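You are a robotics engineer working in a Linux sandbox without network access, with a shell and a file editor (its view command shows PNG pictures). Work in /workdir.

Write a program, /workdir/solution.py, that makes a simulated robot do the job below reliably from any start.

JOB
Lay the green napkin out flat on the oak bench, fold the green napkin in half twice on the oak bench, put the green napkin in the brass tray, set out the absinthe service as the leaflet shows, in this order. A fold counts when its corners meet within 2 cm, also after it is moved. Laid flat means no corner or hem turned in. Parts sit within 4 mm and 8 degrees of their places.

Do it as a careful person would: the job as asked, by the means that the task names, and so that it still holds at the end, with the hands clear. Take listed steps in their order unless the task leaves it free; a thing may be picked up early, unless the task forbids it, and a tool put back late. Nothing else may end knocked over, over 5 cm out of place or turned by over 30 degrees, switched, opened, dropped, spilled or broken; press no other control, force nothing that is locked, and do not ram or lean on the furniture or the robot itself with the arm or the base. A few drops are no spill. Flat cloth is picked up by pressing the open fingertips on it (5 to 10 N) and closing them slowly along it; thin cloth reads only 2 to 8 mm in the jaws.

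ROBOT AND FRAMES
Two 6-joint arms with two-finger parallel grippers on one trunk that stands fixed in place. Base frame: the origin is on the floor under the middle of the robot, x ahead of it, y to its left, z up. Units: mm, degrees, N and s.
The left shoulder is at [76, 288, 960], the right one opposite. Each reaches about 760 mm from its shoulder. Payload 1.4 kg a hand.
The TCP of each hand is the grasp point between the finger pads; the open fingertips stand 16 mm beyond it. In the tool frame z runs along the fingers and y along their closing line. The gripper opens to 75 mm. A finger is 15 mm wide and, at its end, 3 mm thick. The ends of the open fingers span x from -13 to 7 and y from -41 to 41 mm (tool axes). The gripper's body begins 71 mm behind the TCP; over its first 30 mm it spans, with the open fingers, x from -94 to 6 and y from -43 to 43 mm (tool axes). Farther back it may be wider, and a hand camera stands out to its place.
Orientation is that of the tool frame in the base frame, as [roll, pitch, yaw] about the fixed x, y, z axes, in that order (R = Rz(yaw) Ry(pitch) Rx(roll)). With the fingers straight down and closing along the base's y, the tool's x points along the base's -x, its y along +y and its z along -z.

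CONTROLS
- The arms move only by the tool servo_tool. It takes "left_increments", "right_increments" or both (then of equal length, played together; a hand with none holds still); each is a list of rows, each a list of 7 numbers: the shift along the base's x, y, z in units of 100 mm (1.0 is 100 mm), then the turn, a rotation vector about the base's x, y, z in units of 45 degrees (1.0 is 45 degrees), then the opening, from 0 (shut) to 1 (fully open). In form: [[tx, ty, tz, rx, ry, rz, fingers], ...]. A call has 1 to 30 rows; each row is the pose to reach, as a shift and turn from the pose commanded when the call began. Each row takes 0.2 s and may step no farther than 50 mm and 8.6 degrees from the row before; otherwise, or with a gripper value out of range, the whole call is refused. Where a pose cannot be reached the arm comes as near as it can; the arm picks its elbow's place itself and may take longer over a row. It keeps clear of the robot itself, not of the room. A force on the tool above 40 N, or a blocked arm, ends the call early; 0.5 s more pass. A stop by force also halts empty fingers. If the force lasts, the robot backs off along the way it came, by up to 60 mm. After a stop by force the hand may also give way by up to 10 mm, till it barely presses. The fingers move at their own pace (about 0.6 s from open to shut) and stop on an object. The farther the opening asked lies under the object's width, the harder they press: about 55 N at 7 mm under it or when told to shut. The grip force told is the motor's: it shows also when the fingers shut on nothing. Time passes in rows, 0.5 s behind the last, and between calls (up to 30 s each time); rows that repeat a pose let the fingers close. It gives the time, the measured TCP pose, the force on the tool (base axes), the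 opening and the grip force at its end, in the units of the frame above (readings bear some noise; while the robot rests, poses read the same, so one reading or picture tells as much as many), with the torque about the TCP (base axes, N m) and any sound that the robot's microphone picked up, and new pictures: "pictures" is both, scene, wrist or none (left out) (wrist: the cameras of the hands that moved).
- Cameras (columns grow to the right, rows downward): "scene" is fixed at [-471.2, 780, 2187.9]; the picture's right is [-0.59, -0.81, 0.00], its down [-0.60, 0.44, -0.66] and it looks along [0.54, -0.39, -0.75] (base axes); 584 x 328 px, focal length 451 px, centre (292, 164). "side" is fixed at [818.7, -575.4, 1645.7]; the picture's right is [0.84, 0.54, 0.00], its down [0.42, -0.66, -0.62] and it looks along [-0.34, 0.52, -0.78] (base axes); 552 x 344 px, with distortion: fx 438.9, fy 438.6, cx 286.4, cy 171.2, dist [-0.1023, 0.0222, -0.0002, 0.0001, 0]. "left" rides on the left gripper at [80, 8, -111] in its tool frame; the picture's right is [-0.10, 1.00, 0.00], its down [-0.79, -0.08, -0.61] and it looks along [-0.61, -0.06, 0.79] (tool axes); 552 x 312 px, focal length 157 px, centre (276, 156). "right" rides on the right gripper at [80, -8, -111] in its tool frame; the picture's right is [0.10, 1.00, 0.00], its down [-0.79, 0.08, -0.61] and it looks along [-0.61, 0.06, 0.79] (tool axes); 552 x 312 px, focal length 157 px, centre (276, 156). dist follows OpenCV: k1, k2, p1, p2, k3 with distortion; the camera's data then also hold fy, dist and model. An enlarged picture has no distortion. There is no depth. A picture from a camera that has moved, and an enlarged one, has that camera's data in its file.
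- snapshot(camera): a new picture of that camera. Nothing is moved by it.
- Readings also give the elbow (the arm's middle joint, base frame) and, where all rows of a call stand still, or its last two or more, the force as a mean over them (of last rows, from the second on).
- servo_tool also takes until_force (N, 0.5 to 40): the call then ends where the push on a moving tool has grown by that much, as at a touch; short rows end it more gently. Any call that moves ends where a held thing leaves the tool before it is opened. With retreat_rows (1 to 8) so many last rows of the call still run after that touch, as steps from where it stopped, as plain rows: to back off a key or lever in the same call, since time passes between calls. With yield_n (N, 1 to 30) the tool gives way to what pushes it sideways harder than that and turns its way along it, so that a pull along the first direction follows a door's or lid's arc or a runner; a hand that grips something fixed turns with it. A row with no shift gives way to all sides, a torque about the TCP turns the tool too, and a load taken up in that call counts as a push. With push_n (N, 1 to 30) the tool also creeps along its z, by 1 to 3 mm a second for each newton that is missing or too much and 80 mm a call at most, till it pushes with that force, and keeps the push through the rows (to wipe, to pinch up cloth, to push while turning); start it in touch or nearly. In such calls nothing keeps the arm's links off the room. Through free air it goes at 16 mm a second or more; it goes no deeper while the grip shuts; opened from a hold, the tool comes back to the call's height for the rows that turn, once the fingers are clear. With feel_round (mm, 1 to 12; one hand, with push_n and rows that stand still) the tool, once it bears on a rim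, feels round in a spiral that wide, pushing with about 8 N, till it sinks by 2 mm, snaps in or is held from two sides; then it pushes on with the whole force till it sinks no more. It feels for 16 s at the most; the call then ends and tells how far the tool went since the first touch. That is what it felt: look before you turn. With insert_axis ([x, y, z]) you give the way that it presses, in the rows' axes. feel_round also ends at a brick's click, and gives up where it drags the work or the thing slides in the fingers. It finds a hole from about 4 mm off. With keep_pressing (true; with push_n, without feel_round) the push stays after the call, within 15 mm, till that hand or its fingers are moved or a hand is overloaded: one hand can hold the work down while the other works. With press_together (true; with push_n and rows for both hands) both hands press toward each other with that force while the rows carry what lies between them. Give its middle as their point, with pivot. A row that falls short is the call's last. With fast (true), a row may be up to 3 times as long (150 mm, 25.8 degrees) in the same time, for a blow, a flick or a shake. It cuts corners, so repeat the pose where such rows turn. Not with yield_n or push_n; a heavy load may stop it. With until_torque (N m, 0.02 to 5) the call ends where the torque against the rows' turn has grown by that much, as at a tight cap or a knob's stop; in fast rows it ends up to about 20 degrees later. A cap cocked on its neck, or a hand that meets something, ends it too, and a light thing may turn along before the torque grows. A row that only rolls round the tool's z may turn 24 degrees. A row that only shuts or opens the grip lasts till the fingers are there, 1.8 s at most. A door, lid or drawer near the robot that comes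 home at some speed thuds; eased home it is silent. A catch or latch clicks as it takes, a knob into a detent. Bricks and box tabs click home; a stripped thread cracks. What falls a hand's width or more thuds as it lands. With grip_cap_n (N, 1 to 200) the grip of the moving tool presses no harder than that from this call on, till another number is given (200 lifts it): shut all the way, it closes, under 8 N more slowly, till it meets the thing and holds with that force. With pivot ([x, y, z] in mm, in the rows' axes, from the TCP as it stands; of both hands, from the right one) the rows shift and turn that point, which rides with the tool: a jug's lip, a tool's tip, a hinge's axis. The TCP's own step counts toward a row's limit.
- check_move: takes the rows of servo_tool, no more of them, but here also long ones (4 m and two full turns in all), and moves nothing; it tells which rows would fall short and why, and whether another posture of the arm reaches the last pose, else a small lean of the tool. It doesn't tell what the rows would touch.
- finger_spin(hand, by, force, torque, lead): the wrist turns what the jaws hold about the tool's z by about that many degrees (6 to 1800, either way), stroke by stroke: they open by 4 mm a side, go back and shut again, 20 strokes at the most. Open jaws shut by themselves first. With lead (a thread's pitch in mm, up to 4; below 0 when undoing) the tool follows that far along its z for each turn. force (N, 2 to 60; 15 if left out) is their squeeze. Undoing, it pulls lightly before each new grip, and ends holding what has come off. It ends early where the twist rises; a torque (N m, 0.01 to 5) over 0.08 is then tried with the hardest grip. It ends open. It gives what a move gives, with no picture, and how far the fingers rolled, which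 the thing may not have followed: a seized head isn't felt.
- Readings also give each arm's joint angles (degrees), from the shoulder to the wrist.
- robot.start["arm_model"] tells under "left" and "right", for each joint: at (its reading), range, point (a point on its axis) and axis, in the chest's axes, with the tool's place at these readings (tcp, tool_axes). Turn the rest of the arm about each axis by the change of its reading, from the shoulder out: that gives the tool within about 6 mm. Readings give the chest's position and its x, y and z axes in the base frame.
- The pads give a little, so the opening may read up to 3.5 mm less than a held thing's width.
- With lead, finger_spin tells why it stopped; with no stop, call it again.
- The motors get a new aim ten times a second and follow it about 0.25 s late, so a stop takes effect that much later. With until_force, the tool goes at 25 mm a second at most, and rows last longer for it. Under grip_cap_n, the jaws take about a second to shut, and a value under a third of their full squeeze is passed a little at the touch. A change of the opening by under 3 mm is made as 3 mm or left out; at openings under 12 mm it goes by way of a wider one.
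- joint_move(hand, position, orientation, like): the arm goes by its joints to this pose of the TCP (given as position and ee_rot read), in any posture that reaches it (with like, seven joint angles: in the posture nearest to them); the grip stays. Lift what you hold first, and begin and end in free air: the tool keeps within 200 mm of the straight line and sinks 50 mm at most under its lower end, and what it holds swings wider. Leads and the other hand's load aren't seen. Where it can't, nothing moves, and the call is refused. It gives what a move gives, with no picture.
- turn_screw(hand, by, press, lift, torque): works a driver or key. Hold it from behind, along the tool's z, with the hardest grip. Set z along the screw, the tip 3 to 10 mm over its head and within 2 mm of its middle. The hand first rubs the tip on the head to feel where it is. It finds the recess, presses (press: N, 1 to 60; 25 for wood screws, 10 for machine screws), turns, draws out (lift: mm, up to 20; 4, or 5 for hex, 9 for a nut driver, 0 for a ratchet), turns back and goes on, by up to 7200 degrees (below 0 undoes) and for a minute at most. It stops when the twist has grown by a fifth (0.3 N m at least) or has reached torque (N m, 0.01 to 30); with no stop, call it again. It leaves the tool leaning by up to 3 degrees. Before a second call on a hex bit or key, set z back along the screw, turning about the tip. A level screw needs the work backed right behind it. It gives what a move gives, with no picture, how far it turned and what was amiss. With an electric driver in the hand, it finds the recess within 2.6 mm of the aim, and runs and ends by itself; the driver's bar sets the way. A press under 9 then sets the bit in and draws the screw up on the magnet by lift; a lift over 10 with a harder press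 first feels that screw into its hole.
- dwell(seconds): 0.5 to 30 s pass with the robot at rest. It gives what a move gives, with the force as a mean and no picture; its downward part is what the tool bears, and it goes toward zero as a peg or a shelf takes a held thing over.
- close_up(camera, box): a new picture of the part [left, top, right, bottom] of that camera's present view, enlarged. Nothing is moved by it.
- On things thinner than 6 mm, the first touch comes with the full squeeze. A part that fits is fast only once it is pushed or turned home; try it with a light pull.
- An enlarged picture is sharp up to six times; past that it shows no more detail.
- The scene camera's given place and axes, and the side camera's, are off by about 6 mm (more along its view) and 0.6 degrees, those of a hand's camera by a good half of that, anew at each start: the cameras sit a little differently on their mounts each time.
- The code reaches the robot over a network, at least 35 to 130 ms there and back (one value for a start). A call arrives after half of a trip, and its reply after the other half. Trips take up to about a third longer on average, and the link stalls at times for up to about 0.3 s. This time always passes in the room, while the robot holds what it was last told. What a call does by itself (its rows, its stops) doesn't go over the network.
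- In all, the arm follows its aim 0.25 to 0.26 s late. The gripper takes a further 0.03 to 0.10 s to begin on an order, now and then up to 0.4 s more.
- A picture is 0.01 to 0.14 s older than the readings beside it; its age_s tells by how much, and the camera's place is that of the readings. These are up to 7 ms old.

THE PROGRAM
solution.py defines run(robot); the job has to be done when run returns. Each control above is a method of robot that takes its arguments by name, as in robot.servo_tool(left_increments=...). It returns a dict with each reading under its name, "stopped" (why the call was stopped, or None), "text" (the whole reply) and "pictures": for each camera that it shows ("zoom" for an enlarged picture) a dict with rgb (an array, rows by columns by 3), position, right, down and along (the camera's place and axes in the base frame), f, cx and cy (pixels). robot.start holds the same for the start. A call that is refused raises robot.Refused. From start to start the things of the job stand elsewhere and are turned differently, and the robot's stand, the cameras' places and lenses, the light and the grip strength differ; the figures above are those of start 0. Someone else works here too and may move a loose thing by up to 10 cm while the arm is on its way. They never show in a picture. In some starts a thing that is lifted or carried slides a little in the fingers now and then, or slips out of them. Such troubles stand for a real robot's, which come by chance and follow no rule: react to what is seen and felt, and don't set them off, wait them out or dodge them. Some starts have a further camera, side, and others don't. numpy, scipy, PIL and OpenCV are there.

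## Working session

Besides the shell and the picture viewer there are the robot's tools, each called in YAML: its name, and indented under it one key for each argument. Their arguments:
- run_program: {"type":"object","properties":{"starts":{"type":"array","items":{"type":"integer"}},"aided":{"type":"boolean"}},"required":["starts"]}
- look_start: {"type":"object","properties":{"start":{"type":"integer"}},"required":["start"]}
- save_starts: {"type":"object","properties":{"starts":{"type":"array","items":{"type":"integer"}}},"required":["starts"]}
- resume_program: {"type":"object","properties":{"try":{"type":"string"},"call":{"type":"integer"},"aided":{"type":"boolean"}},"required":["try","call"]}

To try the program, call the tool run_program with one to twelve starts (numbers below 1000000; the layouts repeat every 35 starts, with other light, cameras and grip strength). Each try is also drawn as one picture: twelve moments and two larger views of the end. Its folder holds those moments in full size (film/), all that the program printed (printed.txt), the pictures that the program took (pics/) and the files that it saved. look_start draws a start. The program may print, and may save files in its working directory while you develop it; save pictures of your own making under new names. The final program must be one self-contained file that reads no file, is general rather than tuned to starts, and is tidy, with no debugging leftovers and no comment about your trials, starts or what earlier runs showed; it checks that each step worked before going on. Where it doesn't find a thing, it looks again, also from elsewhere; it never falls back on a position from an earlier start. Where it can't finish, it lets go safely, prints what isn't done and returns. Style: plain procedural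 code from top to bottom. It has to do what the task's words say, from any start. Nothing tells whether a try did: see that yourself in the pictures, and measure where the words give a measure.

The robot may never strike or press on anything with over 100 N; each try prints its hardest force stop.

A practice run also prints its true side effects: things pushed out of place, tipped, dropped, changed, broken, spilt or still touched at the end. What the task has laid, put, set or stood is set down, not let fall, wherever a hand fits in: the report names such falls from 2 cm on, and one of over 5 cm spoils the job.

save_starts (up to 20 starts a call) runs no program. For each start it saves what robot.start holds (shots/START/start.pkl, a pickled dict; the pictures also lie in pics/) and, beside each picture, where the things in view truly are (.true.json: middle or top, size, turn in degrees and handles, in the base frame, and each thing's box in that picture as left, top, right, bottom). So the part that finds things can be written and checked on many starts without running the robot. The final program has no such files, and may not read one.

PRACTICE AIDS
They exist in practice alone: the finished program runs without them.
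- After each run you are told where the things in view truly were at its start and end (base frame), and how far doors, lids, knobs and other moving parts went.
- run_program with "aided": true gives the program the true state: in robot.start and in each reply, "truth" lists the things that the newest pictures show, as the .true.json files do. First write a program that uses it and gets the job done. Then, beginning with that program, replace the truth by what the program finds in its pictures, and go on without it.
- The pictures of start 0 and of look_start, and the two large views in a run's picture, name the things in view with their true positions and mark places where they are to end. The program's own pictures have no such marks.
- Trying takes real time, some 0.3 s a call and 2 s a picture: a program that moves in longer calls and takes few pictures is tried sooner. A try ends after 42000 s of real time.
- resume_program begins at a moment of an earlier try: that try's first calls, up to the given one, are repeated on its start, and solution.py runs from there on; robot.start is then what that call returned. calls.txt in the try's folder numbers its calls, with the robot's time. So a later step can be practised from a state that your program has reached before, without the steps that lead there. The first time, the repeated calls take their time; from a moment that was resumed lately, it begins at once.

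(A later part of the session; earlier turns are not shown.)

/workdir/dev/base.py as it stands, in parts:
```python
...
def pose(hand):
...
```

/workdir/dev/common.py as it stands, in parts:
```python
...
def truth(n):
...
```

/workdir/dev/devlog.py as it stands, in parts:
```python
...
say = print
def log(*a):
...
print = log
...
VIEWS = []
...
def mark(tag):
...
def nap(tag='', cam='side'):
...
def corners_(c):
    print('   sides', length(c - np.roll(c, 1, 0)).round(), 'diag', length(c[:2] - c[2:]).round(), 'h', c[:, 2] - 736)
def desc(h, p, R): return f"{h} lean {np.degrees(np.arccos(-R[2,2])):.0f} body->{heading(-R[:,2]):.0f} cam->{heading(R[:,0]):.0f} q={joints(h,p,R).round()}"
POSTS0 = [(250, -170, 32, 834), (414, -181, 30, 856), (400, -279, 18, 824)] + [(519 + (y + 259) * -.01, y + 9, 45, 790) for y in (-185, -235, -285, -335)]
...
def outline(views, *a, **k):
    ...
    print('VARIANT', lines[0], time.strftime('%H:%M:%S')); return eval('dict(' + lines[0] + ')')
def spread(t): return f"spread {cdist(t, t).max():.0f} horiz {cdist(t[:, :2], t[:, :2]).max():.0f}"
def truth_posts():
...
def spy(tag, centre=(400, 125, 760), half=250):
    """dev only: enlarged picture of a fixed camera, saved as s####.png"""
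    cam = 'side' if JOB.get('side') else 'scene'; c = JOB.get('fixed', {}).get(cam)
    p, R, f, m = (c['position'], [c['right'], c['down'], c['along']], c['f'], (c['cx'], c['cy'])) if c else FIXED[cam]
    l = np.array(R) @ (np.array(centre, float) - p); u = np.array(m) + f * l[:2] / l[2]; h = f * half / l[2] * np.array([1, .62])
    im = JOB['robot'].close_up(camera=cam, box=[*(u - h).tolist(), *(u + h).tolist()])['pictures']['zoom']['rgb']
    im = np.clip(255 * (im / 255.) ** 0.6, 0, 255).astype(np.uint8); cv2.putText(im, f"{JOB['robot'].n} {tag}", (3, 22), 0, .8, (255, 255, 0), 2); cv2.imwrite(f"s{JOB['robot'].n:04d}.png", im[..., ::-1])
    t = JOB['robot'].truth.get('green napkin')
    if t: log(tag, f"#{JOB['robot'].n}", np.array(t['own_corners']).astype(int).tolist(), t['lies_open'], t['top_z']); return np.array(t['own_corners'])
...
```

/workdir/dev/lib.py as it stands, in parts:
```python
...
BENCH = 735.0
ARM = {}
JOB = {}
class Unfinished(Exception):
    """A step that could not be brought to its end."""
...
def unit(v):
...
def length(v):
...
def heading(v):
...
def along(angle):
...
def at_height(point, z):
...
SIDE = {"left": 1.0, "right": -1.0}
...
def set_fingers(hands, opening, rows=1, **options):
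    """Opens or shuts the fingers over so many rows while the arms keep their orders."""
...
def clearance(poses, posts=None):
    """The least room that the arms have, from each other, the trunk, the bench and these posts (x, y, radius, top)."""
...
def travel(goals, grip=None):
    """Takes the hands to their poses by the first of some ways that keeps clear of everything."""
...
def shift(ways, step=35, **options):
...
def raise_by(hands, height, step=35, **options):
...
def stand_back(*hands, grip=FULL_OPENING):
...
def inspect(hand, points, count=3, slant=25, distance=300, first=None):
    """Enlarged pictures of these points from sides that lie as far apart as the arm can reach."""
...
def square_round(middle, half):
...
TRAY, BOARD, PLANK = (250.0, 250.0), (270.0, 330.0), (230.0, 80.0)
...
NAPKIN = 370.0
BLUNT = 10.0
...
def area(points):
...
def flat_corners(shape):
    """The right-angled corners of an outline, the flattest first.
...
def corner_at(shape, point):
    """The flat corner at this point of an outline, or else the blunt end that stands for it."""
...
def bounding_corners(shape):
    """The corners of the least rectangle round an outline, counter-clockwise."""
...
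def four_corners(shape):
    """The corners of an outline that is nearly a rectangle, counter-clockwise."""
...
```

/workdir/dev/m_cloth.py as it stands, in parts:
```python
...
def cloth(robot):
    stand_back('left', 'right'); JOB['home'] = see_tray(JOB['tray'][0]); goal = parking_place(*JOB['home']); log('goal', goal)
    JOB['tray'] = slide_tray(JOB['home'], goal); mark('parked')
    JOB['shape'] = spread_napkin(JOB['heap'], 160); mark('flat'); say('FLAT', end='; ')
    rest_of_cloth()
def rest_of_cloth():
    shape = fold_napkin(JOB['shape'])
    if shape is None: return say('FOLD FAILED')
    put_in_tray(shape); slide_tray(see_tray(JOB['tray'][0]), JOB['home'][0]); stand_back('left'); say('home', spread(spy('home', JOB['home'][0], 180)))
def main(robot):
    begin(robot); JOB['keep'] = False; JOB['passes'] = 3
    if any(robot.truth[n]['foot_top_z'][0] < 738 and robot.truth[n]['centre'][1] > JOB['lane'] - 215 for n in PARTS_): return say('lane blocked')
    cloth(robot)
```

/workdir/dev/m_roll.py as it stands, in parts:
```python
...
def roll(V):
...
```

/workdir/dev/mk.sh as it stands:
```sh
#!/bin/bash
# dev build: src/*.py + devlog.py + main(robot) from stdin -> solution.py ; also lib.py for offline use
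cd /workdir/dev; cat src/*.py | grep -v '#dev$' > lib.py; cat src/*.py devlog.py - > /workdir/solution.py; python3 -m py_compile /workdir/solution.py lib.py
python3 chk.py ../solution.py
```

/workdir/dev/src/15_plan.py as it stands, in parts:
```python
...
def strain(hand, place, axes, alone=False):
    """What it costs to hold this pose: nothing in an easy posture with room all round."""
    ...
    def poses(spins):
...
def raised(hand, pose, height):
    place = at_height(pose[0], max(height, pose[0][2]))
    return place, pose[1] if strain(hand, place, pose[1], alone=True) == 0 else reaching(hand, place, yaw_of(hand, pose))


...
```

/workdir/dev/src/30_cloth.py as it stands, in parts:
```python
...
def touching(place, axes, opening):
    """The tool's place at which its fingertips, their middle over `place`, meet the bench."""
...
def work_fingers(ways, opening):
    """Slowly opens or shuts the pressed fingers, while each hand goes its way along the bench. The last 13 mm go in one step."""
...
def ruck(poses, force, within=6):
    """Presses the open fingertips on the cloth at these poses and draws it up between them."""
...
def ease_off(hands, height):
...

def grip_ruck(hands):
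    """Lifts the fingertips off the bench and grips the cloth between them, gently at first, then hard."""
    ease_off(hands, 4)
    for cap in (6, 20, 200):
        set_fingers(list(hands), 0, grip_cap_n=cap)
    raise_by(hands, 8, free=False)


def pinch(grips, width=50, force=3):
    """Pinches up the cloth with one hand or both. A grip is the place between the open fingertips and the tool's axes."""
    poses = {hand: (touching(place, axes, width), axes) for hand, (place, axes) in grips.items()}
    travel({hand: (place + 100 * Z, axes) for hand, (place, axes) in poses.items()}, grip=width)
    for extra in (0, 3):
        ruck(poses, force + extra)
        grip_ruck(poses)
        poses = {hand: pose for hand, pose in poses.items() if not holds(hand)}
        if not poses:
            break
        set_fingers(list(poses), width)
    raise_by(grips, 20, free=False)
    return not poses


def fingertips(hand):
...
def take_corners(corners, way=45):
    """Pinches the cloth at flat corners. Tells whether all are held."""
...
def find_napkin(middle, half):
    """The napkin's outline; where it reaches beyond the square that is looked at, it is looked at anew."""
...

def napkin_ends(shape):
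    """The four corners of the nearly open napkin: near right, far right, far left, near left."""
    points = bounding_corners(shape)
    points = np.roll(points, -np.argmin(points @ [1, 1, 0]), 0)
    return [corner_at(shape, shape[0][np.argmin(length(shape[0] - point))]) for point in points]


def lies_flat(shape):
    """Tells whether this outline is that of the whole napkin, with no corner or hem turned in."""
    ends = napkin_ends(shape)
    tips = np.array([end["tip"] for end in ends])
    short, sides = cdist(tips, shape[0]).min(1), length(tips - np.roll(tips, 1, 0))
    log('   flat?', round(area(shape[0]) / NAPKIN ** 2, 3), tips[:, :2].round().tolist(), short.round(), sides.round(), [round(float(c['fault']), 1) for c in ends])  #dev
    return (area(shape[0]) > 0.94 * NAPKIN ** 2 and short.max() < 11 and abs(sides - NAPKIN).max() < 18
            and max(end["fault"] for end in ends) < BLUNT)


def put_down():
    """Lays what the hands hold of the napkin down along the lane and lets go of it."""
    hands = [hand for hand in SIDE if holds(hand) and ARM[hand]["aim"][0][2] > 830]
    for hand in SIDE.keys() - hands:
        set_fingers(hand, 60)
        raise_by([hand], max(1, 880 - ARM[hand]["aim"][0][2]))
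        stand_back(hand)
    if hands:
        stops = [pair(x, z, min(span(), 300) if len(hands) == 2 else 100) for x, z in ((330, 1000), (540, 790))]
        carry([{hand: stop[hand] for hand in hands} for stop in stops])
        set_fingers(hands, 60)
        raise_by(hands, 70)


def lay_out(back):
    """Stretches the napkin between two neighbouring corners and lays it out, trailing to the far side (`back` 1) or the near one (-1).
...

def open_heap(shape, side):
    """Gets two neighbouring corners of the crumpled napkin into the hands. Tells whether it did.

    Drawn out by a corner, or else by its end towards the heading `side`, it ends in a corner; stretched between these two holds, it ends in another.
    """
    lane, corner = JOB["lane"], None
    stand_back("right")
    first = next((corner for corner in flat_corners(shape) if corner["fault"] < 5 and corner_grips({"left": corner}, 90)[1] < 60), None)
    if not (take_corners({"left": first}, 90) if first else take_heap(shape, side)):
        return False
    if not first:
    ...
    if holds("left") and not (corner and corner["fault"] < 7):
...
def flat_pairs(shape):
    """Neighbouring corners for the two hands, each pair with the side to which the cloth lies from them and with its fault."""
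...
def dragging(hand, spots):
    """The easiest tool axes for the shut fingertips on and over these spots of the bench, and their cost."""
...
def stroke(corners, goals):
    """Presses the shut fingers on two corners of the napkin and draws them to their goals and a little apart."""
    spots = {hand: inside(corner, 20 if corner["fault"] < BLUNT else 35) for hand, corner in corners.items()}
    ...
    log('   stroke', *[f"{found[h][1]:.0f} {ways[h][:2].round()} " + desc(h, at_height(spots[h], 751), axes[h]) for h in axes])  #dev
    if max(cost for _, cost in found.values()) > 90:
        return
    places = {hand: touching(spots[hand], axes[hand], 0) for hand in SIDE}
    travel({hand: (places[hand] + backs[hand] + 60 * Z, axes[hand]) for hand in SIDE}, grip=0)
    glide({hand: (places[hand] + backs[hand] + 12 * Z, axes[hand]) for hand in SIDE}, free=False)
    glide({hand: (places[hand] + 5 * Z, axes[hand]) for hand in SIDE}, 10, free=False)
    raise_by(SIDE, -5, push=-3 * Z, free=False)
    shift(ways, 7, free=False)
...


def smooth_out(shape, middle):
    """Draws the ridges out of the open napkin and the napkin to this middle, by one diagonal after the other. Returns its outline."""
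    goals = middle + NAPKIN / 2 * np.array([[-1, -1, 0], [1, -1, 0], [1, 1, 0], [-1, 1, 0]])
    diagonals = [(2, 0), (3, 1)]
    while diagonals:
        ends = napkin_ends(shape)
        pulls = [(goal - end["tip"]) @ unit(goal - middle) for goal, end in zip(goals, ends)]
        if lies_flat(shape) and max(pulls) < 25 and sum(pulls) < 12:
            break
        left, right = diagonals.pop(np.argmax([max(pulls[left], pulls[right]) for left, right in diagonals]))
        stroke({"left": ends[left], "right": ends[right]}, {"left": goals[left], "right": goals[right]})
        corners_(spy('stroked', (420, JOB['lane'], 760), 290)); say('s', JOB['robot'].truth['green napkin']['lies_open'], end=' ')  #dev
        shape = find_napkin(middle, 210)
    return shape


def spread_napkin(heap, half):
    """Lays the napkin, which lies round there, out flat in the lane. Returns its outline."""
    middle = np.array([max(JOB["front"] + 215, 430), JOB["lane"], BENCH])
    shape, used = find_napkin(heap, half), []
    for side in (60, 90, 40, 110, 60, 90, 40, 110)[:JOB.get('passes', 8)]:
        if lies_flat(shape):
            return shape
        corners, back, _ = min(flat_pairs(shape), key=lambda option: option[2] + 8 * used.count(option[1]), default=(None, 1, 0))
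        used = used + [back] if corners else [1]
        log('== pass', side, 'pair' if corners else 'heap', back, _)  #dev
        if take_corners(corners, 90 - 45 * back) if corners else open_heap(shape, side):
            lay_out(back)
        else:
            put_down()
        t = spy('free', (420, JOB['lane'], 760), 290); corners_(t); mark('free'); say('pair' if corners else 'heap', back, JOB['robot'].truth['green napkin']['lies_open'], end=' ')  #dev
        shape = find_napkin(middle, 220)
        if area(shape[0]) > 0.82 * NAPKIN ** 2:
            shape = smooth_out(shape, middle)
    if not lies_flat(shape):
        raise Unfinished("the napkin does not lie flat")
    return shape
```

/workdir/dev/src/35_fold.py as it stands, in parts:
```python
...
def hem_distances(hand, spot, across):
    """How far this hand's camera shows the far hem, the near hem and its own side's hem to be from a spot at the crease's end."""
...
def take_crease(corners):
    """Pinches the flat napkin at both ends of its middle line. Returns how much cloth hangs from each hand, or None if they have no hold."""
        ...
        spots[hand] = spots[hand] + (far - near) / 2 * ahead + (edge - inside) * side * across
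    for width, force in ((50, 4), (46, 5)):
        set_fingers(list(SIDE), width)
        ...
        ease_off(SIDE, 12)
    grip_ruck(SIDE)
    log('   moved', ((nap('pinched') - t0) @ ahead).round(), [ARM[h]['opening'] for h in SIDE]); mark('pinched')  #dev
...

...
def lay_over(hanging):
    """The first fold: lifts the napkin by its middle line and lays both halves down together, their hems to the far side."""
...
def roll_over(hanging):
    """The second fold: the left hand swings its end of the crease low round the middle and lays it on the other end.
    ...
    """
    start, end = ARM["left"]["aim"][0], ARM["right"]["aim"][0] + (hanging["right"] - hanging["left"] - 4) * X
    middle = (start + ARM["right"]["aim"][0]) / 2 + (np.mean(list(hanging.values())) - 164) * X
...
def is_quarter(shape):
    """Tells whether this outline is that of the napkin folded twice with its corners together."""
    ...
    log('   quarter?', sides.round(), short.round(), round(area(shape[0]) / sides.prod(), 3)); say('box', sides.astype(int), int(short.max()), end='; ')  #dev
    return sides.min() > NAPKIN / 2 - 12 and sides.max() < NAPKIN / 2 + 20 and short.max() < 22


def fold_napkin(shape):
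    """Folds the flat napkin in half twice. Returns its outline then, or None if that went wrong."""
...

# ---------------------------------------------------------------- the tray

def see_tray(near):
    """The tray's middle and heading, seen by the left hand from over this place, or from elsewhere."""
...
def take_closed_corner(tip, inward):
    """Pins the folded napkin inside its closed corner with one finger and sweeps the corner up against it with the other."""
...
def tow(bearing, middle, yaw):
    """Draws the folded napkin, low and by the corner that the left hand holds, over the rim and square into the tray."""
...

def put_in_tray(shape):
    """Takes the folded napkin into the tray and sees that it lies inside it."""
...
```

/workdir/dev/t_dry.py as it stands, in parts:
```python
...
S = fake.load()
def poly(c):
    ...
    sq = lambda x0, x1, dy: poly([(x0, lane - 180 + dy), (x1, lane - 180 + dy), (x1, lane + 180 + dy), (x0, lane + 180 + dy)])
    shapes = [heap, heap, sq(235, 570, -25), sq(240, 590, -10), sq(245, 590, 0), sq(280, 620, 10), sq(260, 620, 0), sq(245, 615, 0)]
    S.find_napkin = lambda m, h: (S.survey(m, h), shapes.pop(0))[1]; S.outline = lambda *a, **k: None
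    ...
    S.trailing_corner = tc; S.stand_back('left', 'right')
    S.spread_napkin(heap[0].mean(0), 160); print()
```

```bash
cd /workdir/dev; python - <<'E'
s=open('src/30_cloth.py').read()
def swap(s,a,b,new):
    i=s.index(a); j=s.index(b) if b else len(s); return s[:i]+new+s[j:]
s=swap(s,'def grip_ruck(','def pinch(','''def grip_ruck(hands):
    """Lifts the fingertips off the bench and grips the cloth between them, gently at first, then hard."""
    ease_off(hands, 4)
    for cap in (6, 20, 200):
        set_fingers(list(hands), 0, grip_cap_n=cap)
    for hand in [hand for hand in hands if ARM[hand]["opening"] > 5 and JOB["reply"][hand + "_gripper_force"] < 35]:
        log('   snap', hand, ARM[hand]['opening'])  #dev
        set_fingers(hand, ARM[hand]["opening"] + 5)
        set_fingers(hand, 0)
    raise_by(hands, 8, free=False)


''')
s=swap(s,'def napkin_ends(','def put_down(','''def napkin_ends(shape):
    """The four corners of the nearly open napkin: near right, far right, far left, near left."""
    points = bounding_corners(shape)
    points = np.roll(points, -np.argmin(points @ [1, 1, 0]), 0)
    return [corner_at(shape, shape[0][np.argmin(length(shape[0] - point))]) for point in points]


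def dents(shape, tips):
    """For each hem between these corners: the point of its outline that lies farthest in, the heading inward, and how far in that is."""
    found = []
    for start, end in zip(tips, np.roll(tips, -1, 0)):
        inward = np.cross(Z, unit(end - start))
        hem = shape[0][length(shape[0] - (start + end) / 2) < NAPKIN / 3]
        depths = np.r_[(hem - start) @ inward, 0]
        found.append(dict(tip=np.r_[hem, [(start + end) / 2]][depths.argmax()], inward=heading(inward), fault=depths.max()))
    return found


def lies_flat(shape):
    """Tells whether this outline is that of the whole napkin, with no corner or hem turned in."""
    tips = four_corners(shape)
    short, sides = cdist(tips, shape[0]).min(1), length(tips - np.roll(tips, 1, 0))
    log('   flat?', round(area(shape[0]) / NAPKIN ** 2, 3), tips[:, :2].round().tolist(), short.round(), sides.round(), [round(c['fault']) for c in dents(shape, tips)])  #dev
    return (area(shape[0]) > 0.95 * NAPKIN ** 2 and short.max() < 11 and abs(sides - NAPKIN).max() < 14
            and max(dent["fault"] for dent in dents(shape, tips)) < 11)


''')
s=s.replace('''def open_heap(shape, side):
    """Gets two neighbouring corners of the crumpled napkin into the hands. Tells whether it did.
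''','''def open_heap(shape, side, first=None):
    """Gets two neighbouring corners of the crumpled napkin into the hands. Tells whether it did.
''').replace("    first = next((corner for corner in flat_corners(shape) if corner[\"fault\"] < 5","    first = first or next((corner for corner in flat_corners(shape) if corner[\"fault\"] < 5")
s=s.replace('''on two corners of the napkin and draws them to their goals and a little apart."""''','''on two opposite corners or hems of the napkin and draws them to their goals and a little apart."""''')
s=swap(s,'def smooth_out(',None,'''def smooth_out(shape, middle):
    """Draws the ridges out of the open napkin and the napkin to this middle, by its diagonals, then by its hems. Returns its outline."""
    goals, done = middle + NAPKIN / 2 * np.array([[-1, -1, 0], [1, -1, 0], [1, 1, 0], [-1, 1, 0]]), []
    for least in (0.66, 0.72, 0.84, 0.92):
        ends = napkin_ends(shape)
        pulls = [(goal - end["tip"]) @ unit(goal - middle) for goal, end in zip(goals, ends)]
        if area(shape[0]) < least * NAPKIN ** 2 or lies_flat(shape) and max(pulls) < 25 and (sum(pulls) < 12 or len(done) > 1):
            break
        hems = dents(shape, np.array([end["tip"] for end in ends]))
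        left, right = max((2, 0), (1, 3), key=lambda pair: max(hems[k]["fault"] for k in pair))
        if len(done) > 1 and max(hems[left]["fault"], hems[right]["fault"]) >= BLUNT:
            stroke({"left": hems[left], "right": hems[right]}, {hand: hems[k]["tip"] - 1.5 * hems[k]["fault"] * along(hems[k]["inward"])
                                                                for hand, k in zip(SIDE, (left, right))})
        else:
            left, right = max((2, 0), (3, 1), key=lambda pair: max(pulls[k] for k in pair) - 100 * done.count(pair))
            stroke({"left": ends[left], "right": ends[right]}, {"left": goals[left], "right": goals[right]})
        done.append((left, right))
        corners_(spy('stroked', (420, JOB['lane'], 760), 290)); say('s', JOB['robot'].truth['green napkin']['lies_open'], end=' ')  #dev
        shape = find_napkin(middle, 210)
    return shape


def spread_napkin(shape, first=None):
    """Lays the napkin of this outline out flat in the lane, by the corner `first` if one is given. Returns its outline then."""
    middle, used = np.array([max(JOB["front"] + 215, 430), JOB["lane"], BENCH]), []
    for side in (60, 90, 40, 110, 60, 90, 40, 110, None)[-1 - JOB.get('passes', 8):]:
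        shape = smooth_out(shape, middle)
        if lies_flat(shape):
            return shape
        if side is None:
            raise Unfinished("the napkin does not lie flat")
        corners, back, _ = min(flat_pairs(shape), key=lambda option: option[2] + 8 * used.count(option[1]), default=(None, 1, 0))
        if area(shape[0]) < 0.56 * NAPKIN ** 2 and (first or len(used) > 1):
            corners, back = None, 1
        used = used + [back] if corners else [1]
        log('== pass', side, 'pair' if corners else 'heap', back, _)  #dev
        if take_corners(corners, 90 - 45 * back) if corners else open_heap(shape, side, first):
            lay_out(back)
        else:
            put_down()
        t = spy('free', (420, JOB['lane'], 760), 290); corners_(t); mark('free'); say('pair' if corners else 'heap', back, JOB['robot'].truth['green napkin']['lies_open'], end=' ')  #dev
        shape, first = find_napkin(middle, 220), None
''')
open('src/30_cloth.py','w').write(s)

s=open('src/35_fold.py').read()
s=swap(s,'    for width, force in ((50, 4), (46, 5)):','    grip_ruck(SIDE)','''    ruck({hand: (touching(spots[hand], axes[hand], 50), axes[hand]) for hand in SIDE}, 4, 2.5)
    hems = {hand: np.nan_to_num(hem_distances(hand, fingertips(hand), across)[:2], nan=168) for hand in SIDE}
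    log('   moved', ((nap('rucked') - t0) @ ahead).round()); say('ruck', [int(a - b) for a, b in hems.values()], end='; ')  #dev
    if max(abs(far - near) for far, near in hems.values()) > 19:
        work_fingers({hand: 0 * Z for hand in SIDE}, 50)
        ease_off(SIDE, 20)
        return None
''')
s=s.replace('''ARM["right"]["aim"][0] + (hanging["right"] - hanging["left"] - 4) * X''','''ARM["right"]["aim"][0] + (hanging["right"] - hanging["left"] - 6, -9, 0)''')
s=s.replace('''sides.min() > NAPKIN / 2 - 12 and sides.max() < NAPKIN / 2 + 20 and short.max() < 22''','''sides.min() > NAPKIN / 2 - 6 and sides.max() < NAPKIN / 2 + 13 and short.max() < 13''')
s=swap(s,'def fold_napkin(','# ---------------------------------------------------------------- the tray','''def fold_twice(shape):
    """Folds the flat napkin in half twice. Returns its outline then."""
    hanging = take_crease(four_corners(shape))
    if hanging:
        lay_over(hanging)
        t = spy('strip'); say('strip', length(t - np.roll(t, 1, 0)).astype(int), end='; '); JOB['hanging'] = hanging; mark('strip')  #dev
    if hanging and all(map(holds, SIDE)) and roll_over(hanging):
        say('fold', spread(spy('quarter', (400, JOB['lane'] - 60, 750), 180)), end='; '); mark('quarter'); layers()  #dev
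        return find_napkin(np.array([402, JOB["lane"] - 78, BENCH]), 130)
    set_fingers(list(SIDE), 60)
    raise_by(SIDE, 60)
    return find_napkin(np.array([420, JOB["lane"], BENCH]), 220)


def fold_napkin(heap):
    """Lays the napkin, which lies round there, out flat and folds it, anew if its corners do not meet. Returns its outline."""
    shape, first = find_napkin(heap, 160), None
    for _ in range(JOB.get('folds', 4)):
        shape = spread_napkin(shape, first)
        JOB['shape'] = shape; mark('flat'); say('FLAT', end='; ')  #dev
        shape = fold_twice(shape)
        if is_quarter(shape):
            return shape
        first = napkin_ends(shape)[1] if area(shape[0]) < 0.56 * NAPKIN ** 2 else None
    raise Unfinished("the napkin's corners do not meet")


''')
s=swap(s,'def put_in_tray(',None,'''def tuck_in(corners, middle, yaw):
    """Presses the shut fingers on that corner of the folded napkin which lies farthest out of the tray, and draws it in."""
    sides = along(np.array([yaw, yaw + 90]))
    offsets = (corners - middle) @ sides.T
    offset = offsets[abs(offsets).max(1).argmax()]
    spot = next(spot for spot in np.linspace(offset, offsets.mean(0), 20)[4:] if abs(spot).max() < 95)
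    spot, way = at_height(middle, BENCH) + spot @ sides, (np.sign(offset) * NAPKIN / 4 - offset) @ sides
    axes = dragging("left", [spot, spot + way])[0]
    travel({"left": (touching(spot, axes, 0) + 70 * Z, axes)}, grip=0)
    raise_by(["left"], -58, 15, free=False)
    raise_by(["left"], -6, push=-3 * Z, free=False)
    shift({"left": 0.85 * way}, 7, free=False)
    ease_off(["left"], 70)


def put_in_tray(shape):
    """Takes the folded napkin into the tray and sees that it lies inside it."""
    bearing = 135
    stand_back("right")
    for _ in range(5):
        JOB["tray"] = middle, yaw = see_tray(JOB["tray"][0])
        corners = four_corners(shape)
        near, reach = corners.mean(0), abs((shape[0] - middle) @ along(np.array([yaw, yaw + 90])).T).max()
        log('   in tray?', round(reach)); is_quarter(shape) if _ else None  #dev
        if reach < TRAY[0] / 2:
            return
        if length(near - middle) < 75:
            tuck_in(corners, middle, yaw)
        else:
            tip = corners[np.argmax(corners @ along(bearing))]
            bearing = heading(tip - near)
            if take_closed_corner(tip, bearing + 180):
                mark('took')  #dev
                bearing = tow(bearing, middle, yaw)
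            set_fingers("left", 40)
            shift({"left": 25 * Z + 10 * along(bearing)}, 12, free=False)
            raise_by(["left"], 90)
            near = fingertips("left") - 110 * along(bearing)
        say('tow', spread(spy('tray', middle, 180)), end='; '); mark('towed')  #dev
        shape = outline(inspect("left", square_round(near, 170), 2, 20, 380)) or find_napkin(np.array([400, JOB["lane"] + 100, BENCH]), 260)
    raise Unfinished("the napkin is not wholly in the tray")
''')
open('src/35_fold.py','w').write(s)

s=open('devlog.py').read()
s=s.replace("box=[*(u - h).tolist(), *(u + h).tolist()])['pictures']['zoom']['rgb']","box=[*(np.clip(u, h + 1, [551, 327] - h) - h).tolist(), *(np.clip(u, h + 1, [551, 327] - h) + h).tolist()])['pictures']['zoom']['rgb']").replace("np.arccos(-R[2,2])","np.arccos(min(1, -R[2,2]))")
s=s.replace('''f"spread {cdist(t, t).max():.0f} horiz {cdist(t[:, :2], t[:, :2]).max():.0f}"''','''f"{cdist(t, t).max():.0f}/{cdist(t[:, :2], t[:, :2]).max():.0f}"''')
s+='''def layers():
    JOB['keep'] = True; k = len(VIEWS); stand_back('left'); c = np.array([485, JOB['lane'] - 165, BENCH])
    inspect('right', square_round(c, 55), 2, 48, 290, -110); inspect('right', square_round(np.array([402, JOB['lane'] - 78, BENCH]), 130), 2, 25, 330)
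    for v in VIEWS[k:]: v['part'] = 'layers'; v['corners'] = JOB['robot'].truth['green napkin']['own_corners']
    JOB['keep'] = False
'''
open('devlog.py','w').write(s)
s=open('m_cloth.py').read()
s=swap(s,"    JOB['shape'] = spread_napkin","    put_in_tray","    shape = fold_napkin(JOB['heap'])\n").replace("JOB['passes'] = 3","JOB['passes'] = 4; JOB['folds'] = 2")
open('m_cloth.py','w').write(s)
t=open('t_dry.py').read()
t=t.replace("S.spread_napkin(heap[0].mean(0), 160); print()","S.spread_napkin(S.find_napkin(heap[0].mean(0), 160)); print()\n    S.tuck_in(np.array([[330,540,736],[505,470,736],[430,305,736],[260,370,736.]]), np.array([413,453,757.]), 0.5)")
t=t.replace("sq(245, 590, 0), sq(280, 620, 10), sq(260, 620, 0), sq(245, 615, 0)]","poly([(245,lane-185),(615,lane-185),(615,lane+185),(400,lane+160),(245,lane+185)]), poly([(245,lane-185),(615,lane-185),(595,lane+20),(615,lane+185),(245,lane+185)]), sq(280, 620, 10), sq(260, 620, 0), sq(245, 615, 0), sq(245, 615, 0), sq(245, 615, 0)]; r._r.limit = -12")
open('t_dry.py','w').write(t)
E
./mk.sh < m_cloth.py; time python t_dry.py 0 14 2>&1 | cut -c1-170 | awk '!s[$0]++' | head -30; grep 'stroke' /tmp/dry/dev.txt | grep -v stroked | cut -c1-230 | sed -n '3,4p;9,10p'
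```

```text
UNDEFINED h in top 1720
UNDEFINED lift in unpinch 1728
=== layout 0
heap 1 0.18 heap 1 0.18 s 0.18 s 0.18 s 0.18    ! room -53 leeway 16 ['left', 'right'] swing:423<travel:456<stroke:1356<smooth_out:1375 {'left': array([534., 135., 952.])
   ! room -71 leeway 31 ['left', 'right'] swing:423<travel:456<stroke:1356<smooth_out:1375 {'left': array([530., 140., 807.]), 'right': array([299., 234., 810.])}
   ! room -68 leeway 33 ['left', 'right'] glide:463<stroke:1357<smooth_out:1375<spread_napkin:1390 {'left': array([529., 137., 759.]), 'right': array([292., 233., 757.])}
   ! room -53 leeway 37 ['left', 'right'] glide:463<stroke:1358<smooth_out:1375<spread_napkin:1390 {'left': array([557., 140., 755.]), 'right': array([270., 238., 766.])}
   ! room -27 leeway 42 ['left', 'right'] glide:463<shift:467<raise_by:471<stroke:1359 {'left': array([545., 138., 745.]), 'right': array([270., 222., 732.])}
   ! room -27 leeway 43 ['left', 'right'] glide:463<shift:467<stroke:1360<smooth_out:1375 {'left': array([585., 140., 733.]), 'right': array([255., 228., 743.])}
   ! room -25 leeway 42 ['left', 'right'] glide:463<shift:467<raise_by:471<ease_off:1039 {'left': array([605., 130., 769.]), 'right': array([264., 243., 769.])}
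   ! room -39 leeway 40 ['left', 'right'] glide:463<shift:467<raise_by:471<ease_off:1040 {'left': array([602., 135., 815.]), 'right': array([259., 241., 815.])}
s 0.18    ! room -40 leeway 19 ['right'] swing:423<travel:456<stand_back:490<survey:1169 {'right': array([ 328., -333., 1012.])}
pair -1.0 0.18 s 0.18 s 0.18 
=== layout 14
heap 1 0.18 heap 1 0.18 s 0.18 s 0.18 s 0.18 s 0.18    ! room 77 leeway -5 ['left', 'right'] swing:423<travel:456<pinch:1058<take_corners:1147 {'left': array([588., 350.,
   ! room -12 leeway 35 ['left', 'right'] lay_out:1248<spread_napkin:1401<<module>:18 {'left': array([551., 386., 741.]), 'right': array([545., -10., 748.])}
   stroke 0 [ 3. 49.] left lean 0 body->-180 cam->170 q=[ 10.  42. 102.  36.  90.  -0.] 0 [ -3. -12.] right lean 0 body->-180 cam->-135 q=[ 45.  43. 100.  37.  90.   0.]
   stroke 14 [42. -3.] left lean 22 body->162 cam->90 q=[ 23.  55.  80.  23.  92. -65.] 20 [-12.   3.] right lean 40 body->-76 cam->-118 q=[62. 66. 62. 20. 64.  0.]
   stroke 0 [ 3. 49.] left lean 0 body->-180 cam->-177 q=[ -3.  41. 104.  35.  90.   0.] 0 [ -3. -12.] right lean 0 body->-180 cam->-127 q=[53. 54. 79. 47. 90. -0.]
   stroke 11 [42. -3.] left lean 12 body->170 cam->65 q=[  15.   54.   81.   33.   91. -100.] 96 [-12.   3.] right lean 46 body->-108 cam->-108 q=[72. 72. 53.  9. 90. -0.]
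real	0m30.035s
user	0m30.083s
sys	0m0.140s
```

```bash
cd /workdir/dev; python - <<'E'
s=open('src/30_cloth.py').read()
i=s.index('        hems = dents(shape, np.array([end'); j=s.index('        corners_(spy(\'stroked\'')
s=s[:i]+'''        hems = dict(zip(SIDE, dents(shape, np.array([end["tip"] for end in ends]))[2::-2]))
        left, right = max((2, 0), (3, 1), key=lambda pair: max(pulls[k] for k in pair) - 100 * done.count(pair))
        if len(done) > 1 and max(hem["fault"] for hem in hems.values()) >= BLUNT:
            stroke(hems, {hand: hem["tip"] - 1.5 * hem["fault"] * along(hem["inward"]) for hand, hem in hems.items()})
        else:
            stroke({"left": ends[left], "right": ends[right]}, {"left": goals[left], "right": goals[right]})
        done.append((left, right))
'''+s[j:]
s=s.replace('''    if max(cost for _, cost in found.values()) > 90:
        return
    places = {hand: touching(spots[hand], axes[hand], 0) for hand in SIDE}
''','''    places = {hand: touching(spots[hand], axes[hand], 0) for hand in SIDE}
    if max(cost for _, cost in found.values()) > 90 or clearance({hand: (places[hand] + backs[hand], axes[hand]) for hand in SIDE}) < 0:
        return
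''')
s=s.replace("travel({hand: (place + 100 * Z, axes) for hand, (place, axes) in poses.items()}, grip=width)","travel({hand: raised(hand, pose, BENCH + 100) for hand, pose in poses.items()}, grip=width)")
open('src/30_cloth.py','w').write(s)
s=open('src/15_plan.py').read()
s=s.replace("pose[1] if strain(hand, place, pose[1], alone=True) == 0 else","pose[1] if strain(hand, place, pose[1], alone=True) < 30 else")
open('src/15_plan.py','w').write(s)
E
./mk.sh < m_cloth.py; time python t_dry.py 0 14 2>&1 | cut -c1-170 | awk '!s[$0]++' | head -30
```

```text
UNDEFINED h in top 1718
UNDEFINED lift in unpinch 1726
=== layout 0
heap 1 0.18 heap 1 0.18 s 0.18 s 0.18 s 0.18 s 0.18 pair -1.0 0.18 s 0.18 s 0.18 
=== layout 14
heap 1 0.18 heap 1 0.18 s 0.18 s 0.18 s 0.18 s 0.18    ! room -12 leeway 35 ['left', 'right'] lay_out:1248<spread_napkin:1399<<module>:18 {'left': array([551., 386., 741.
pair -1.0 0.18 s 0.18 s 0.18 
real	0m29.119s
user	0m29.181s
sys	0m0.133s
```

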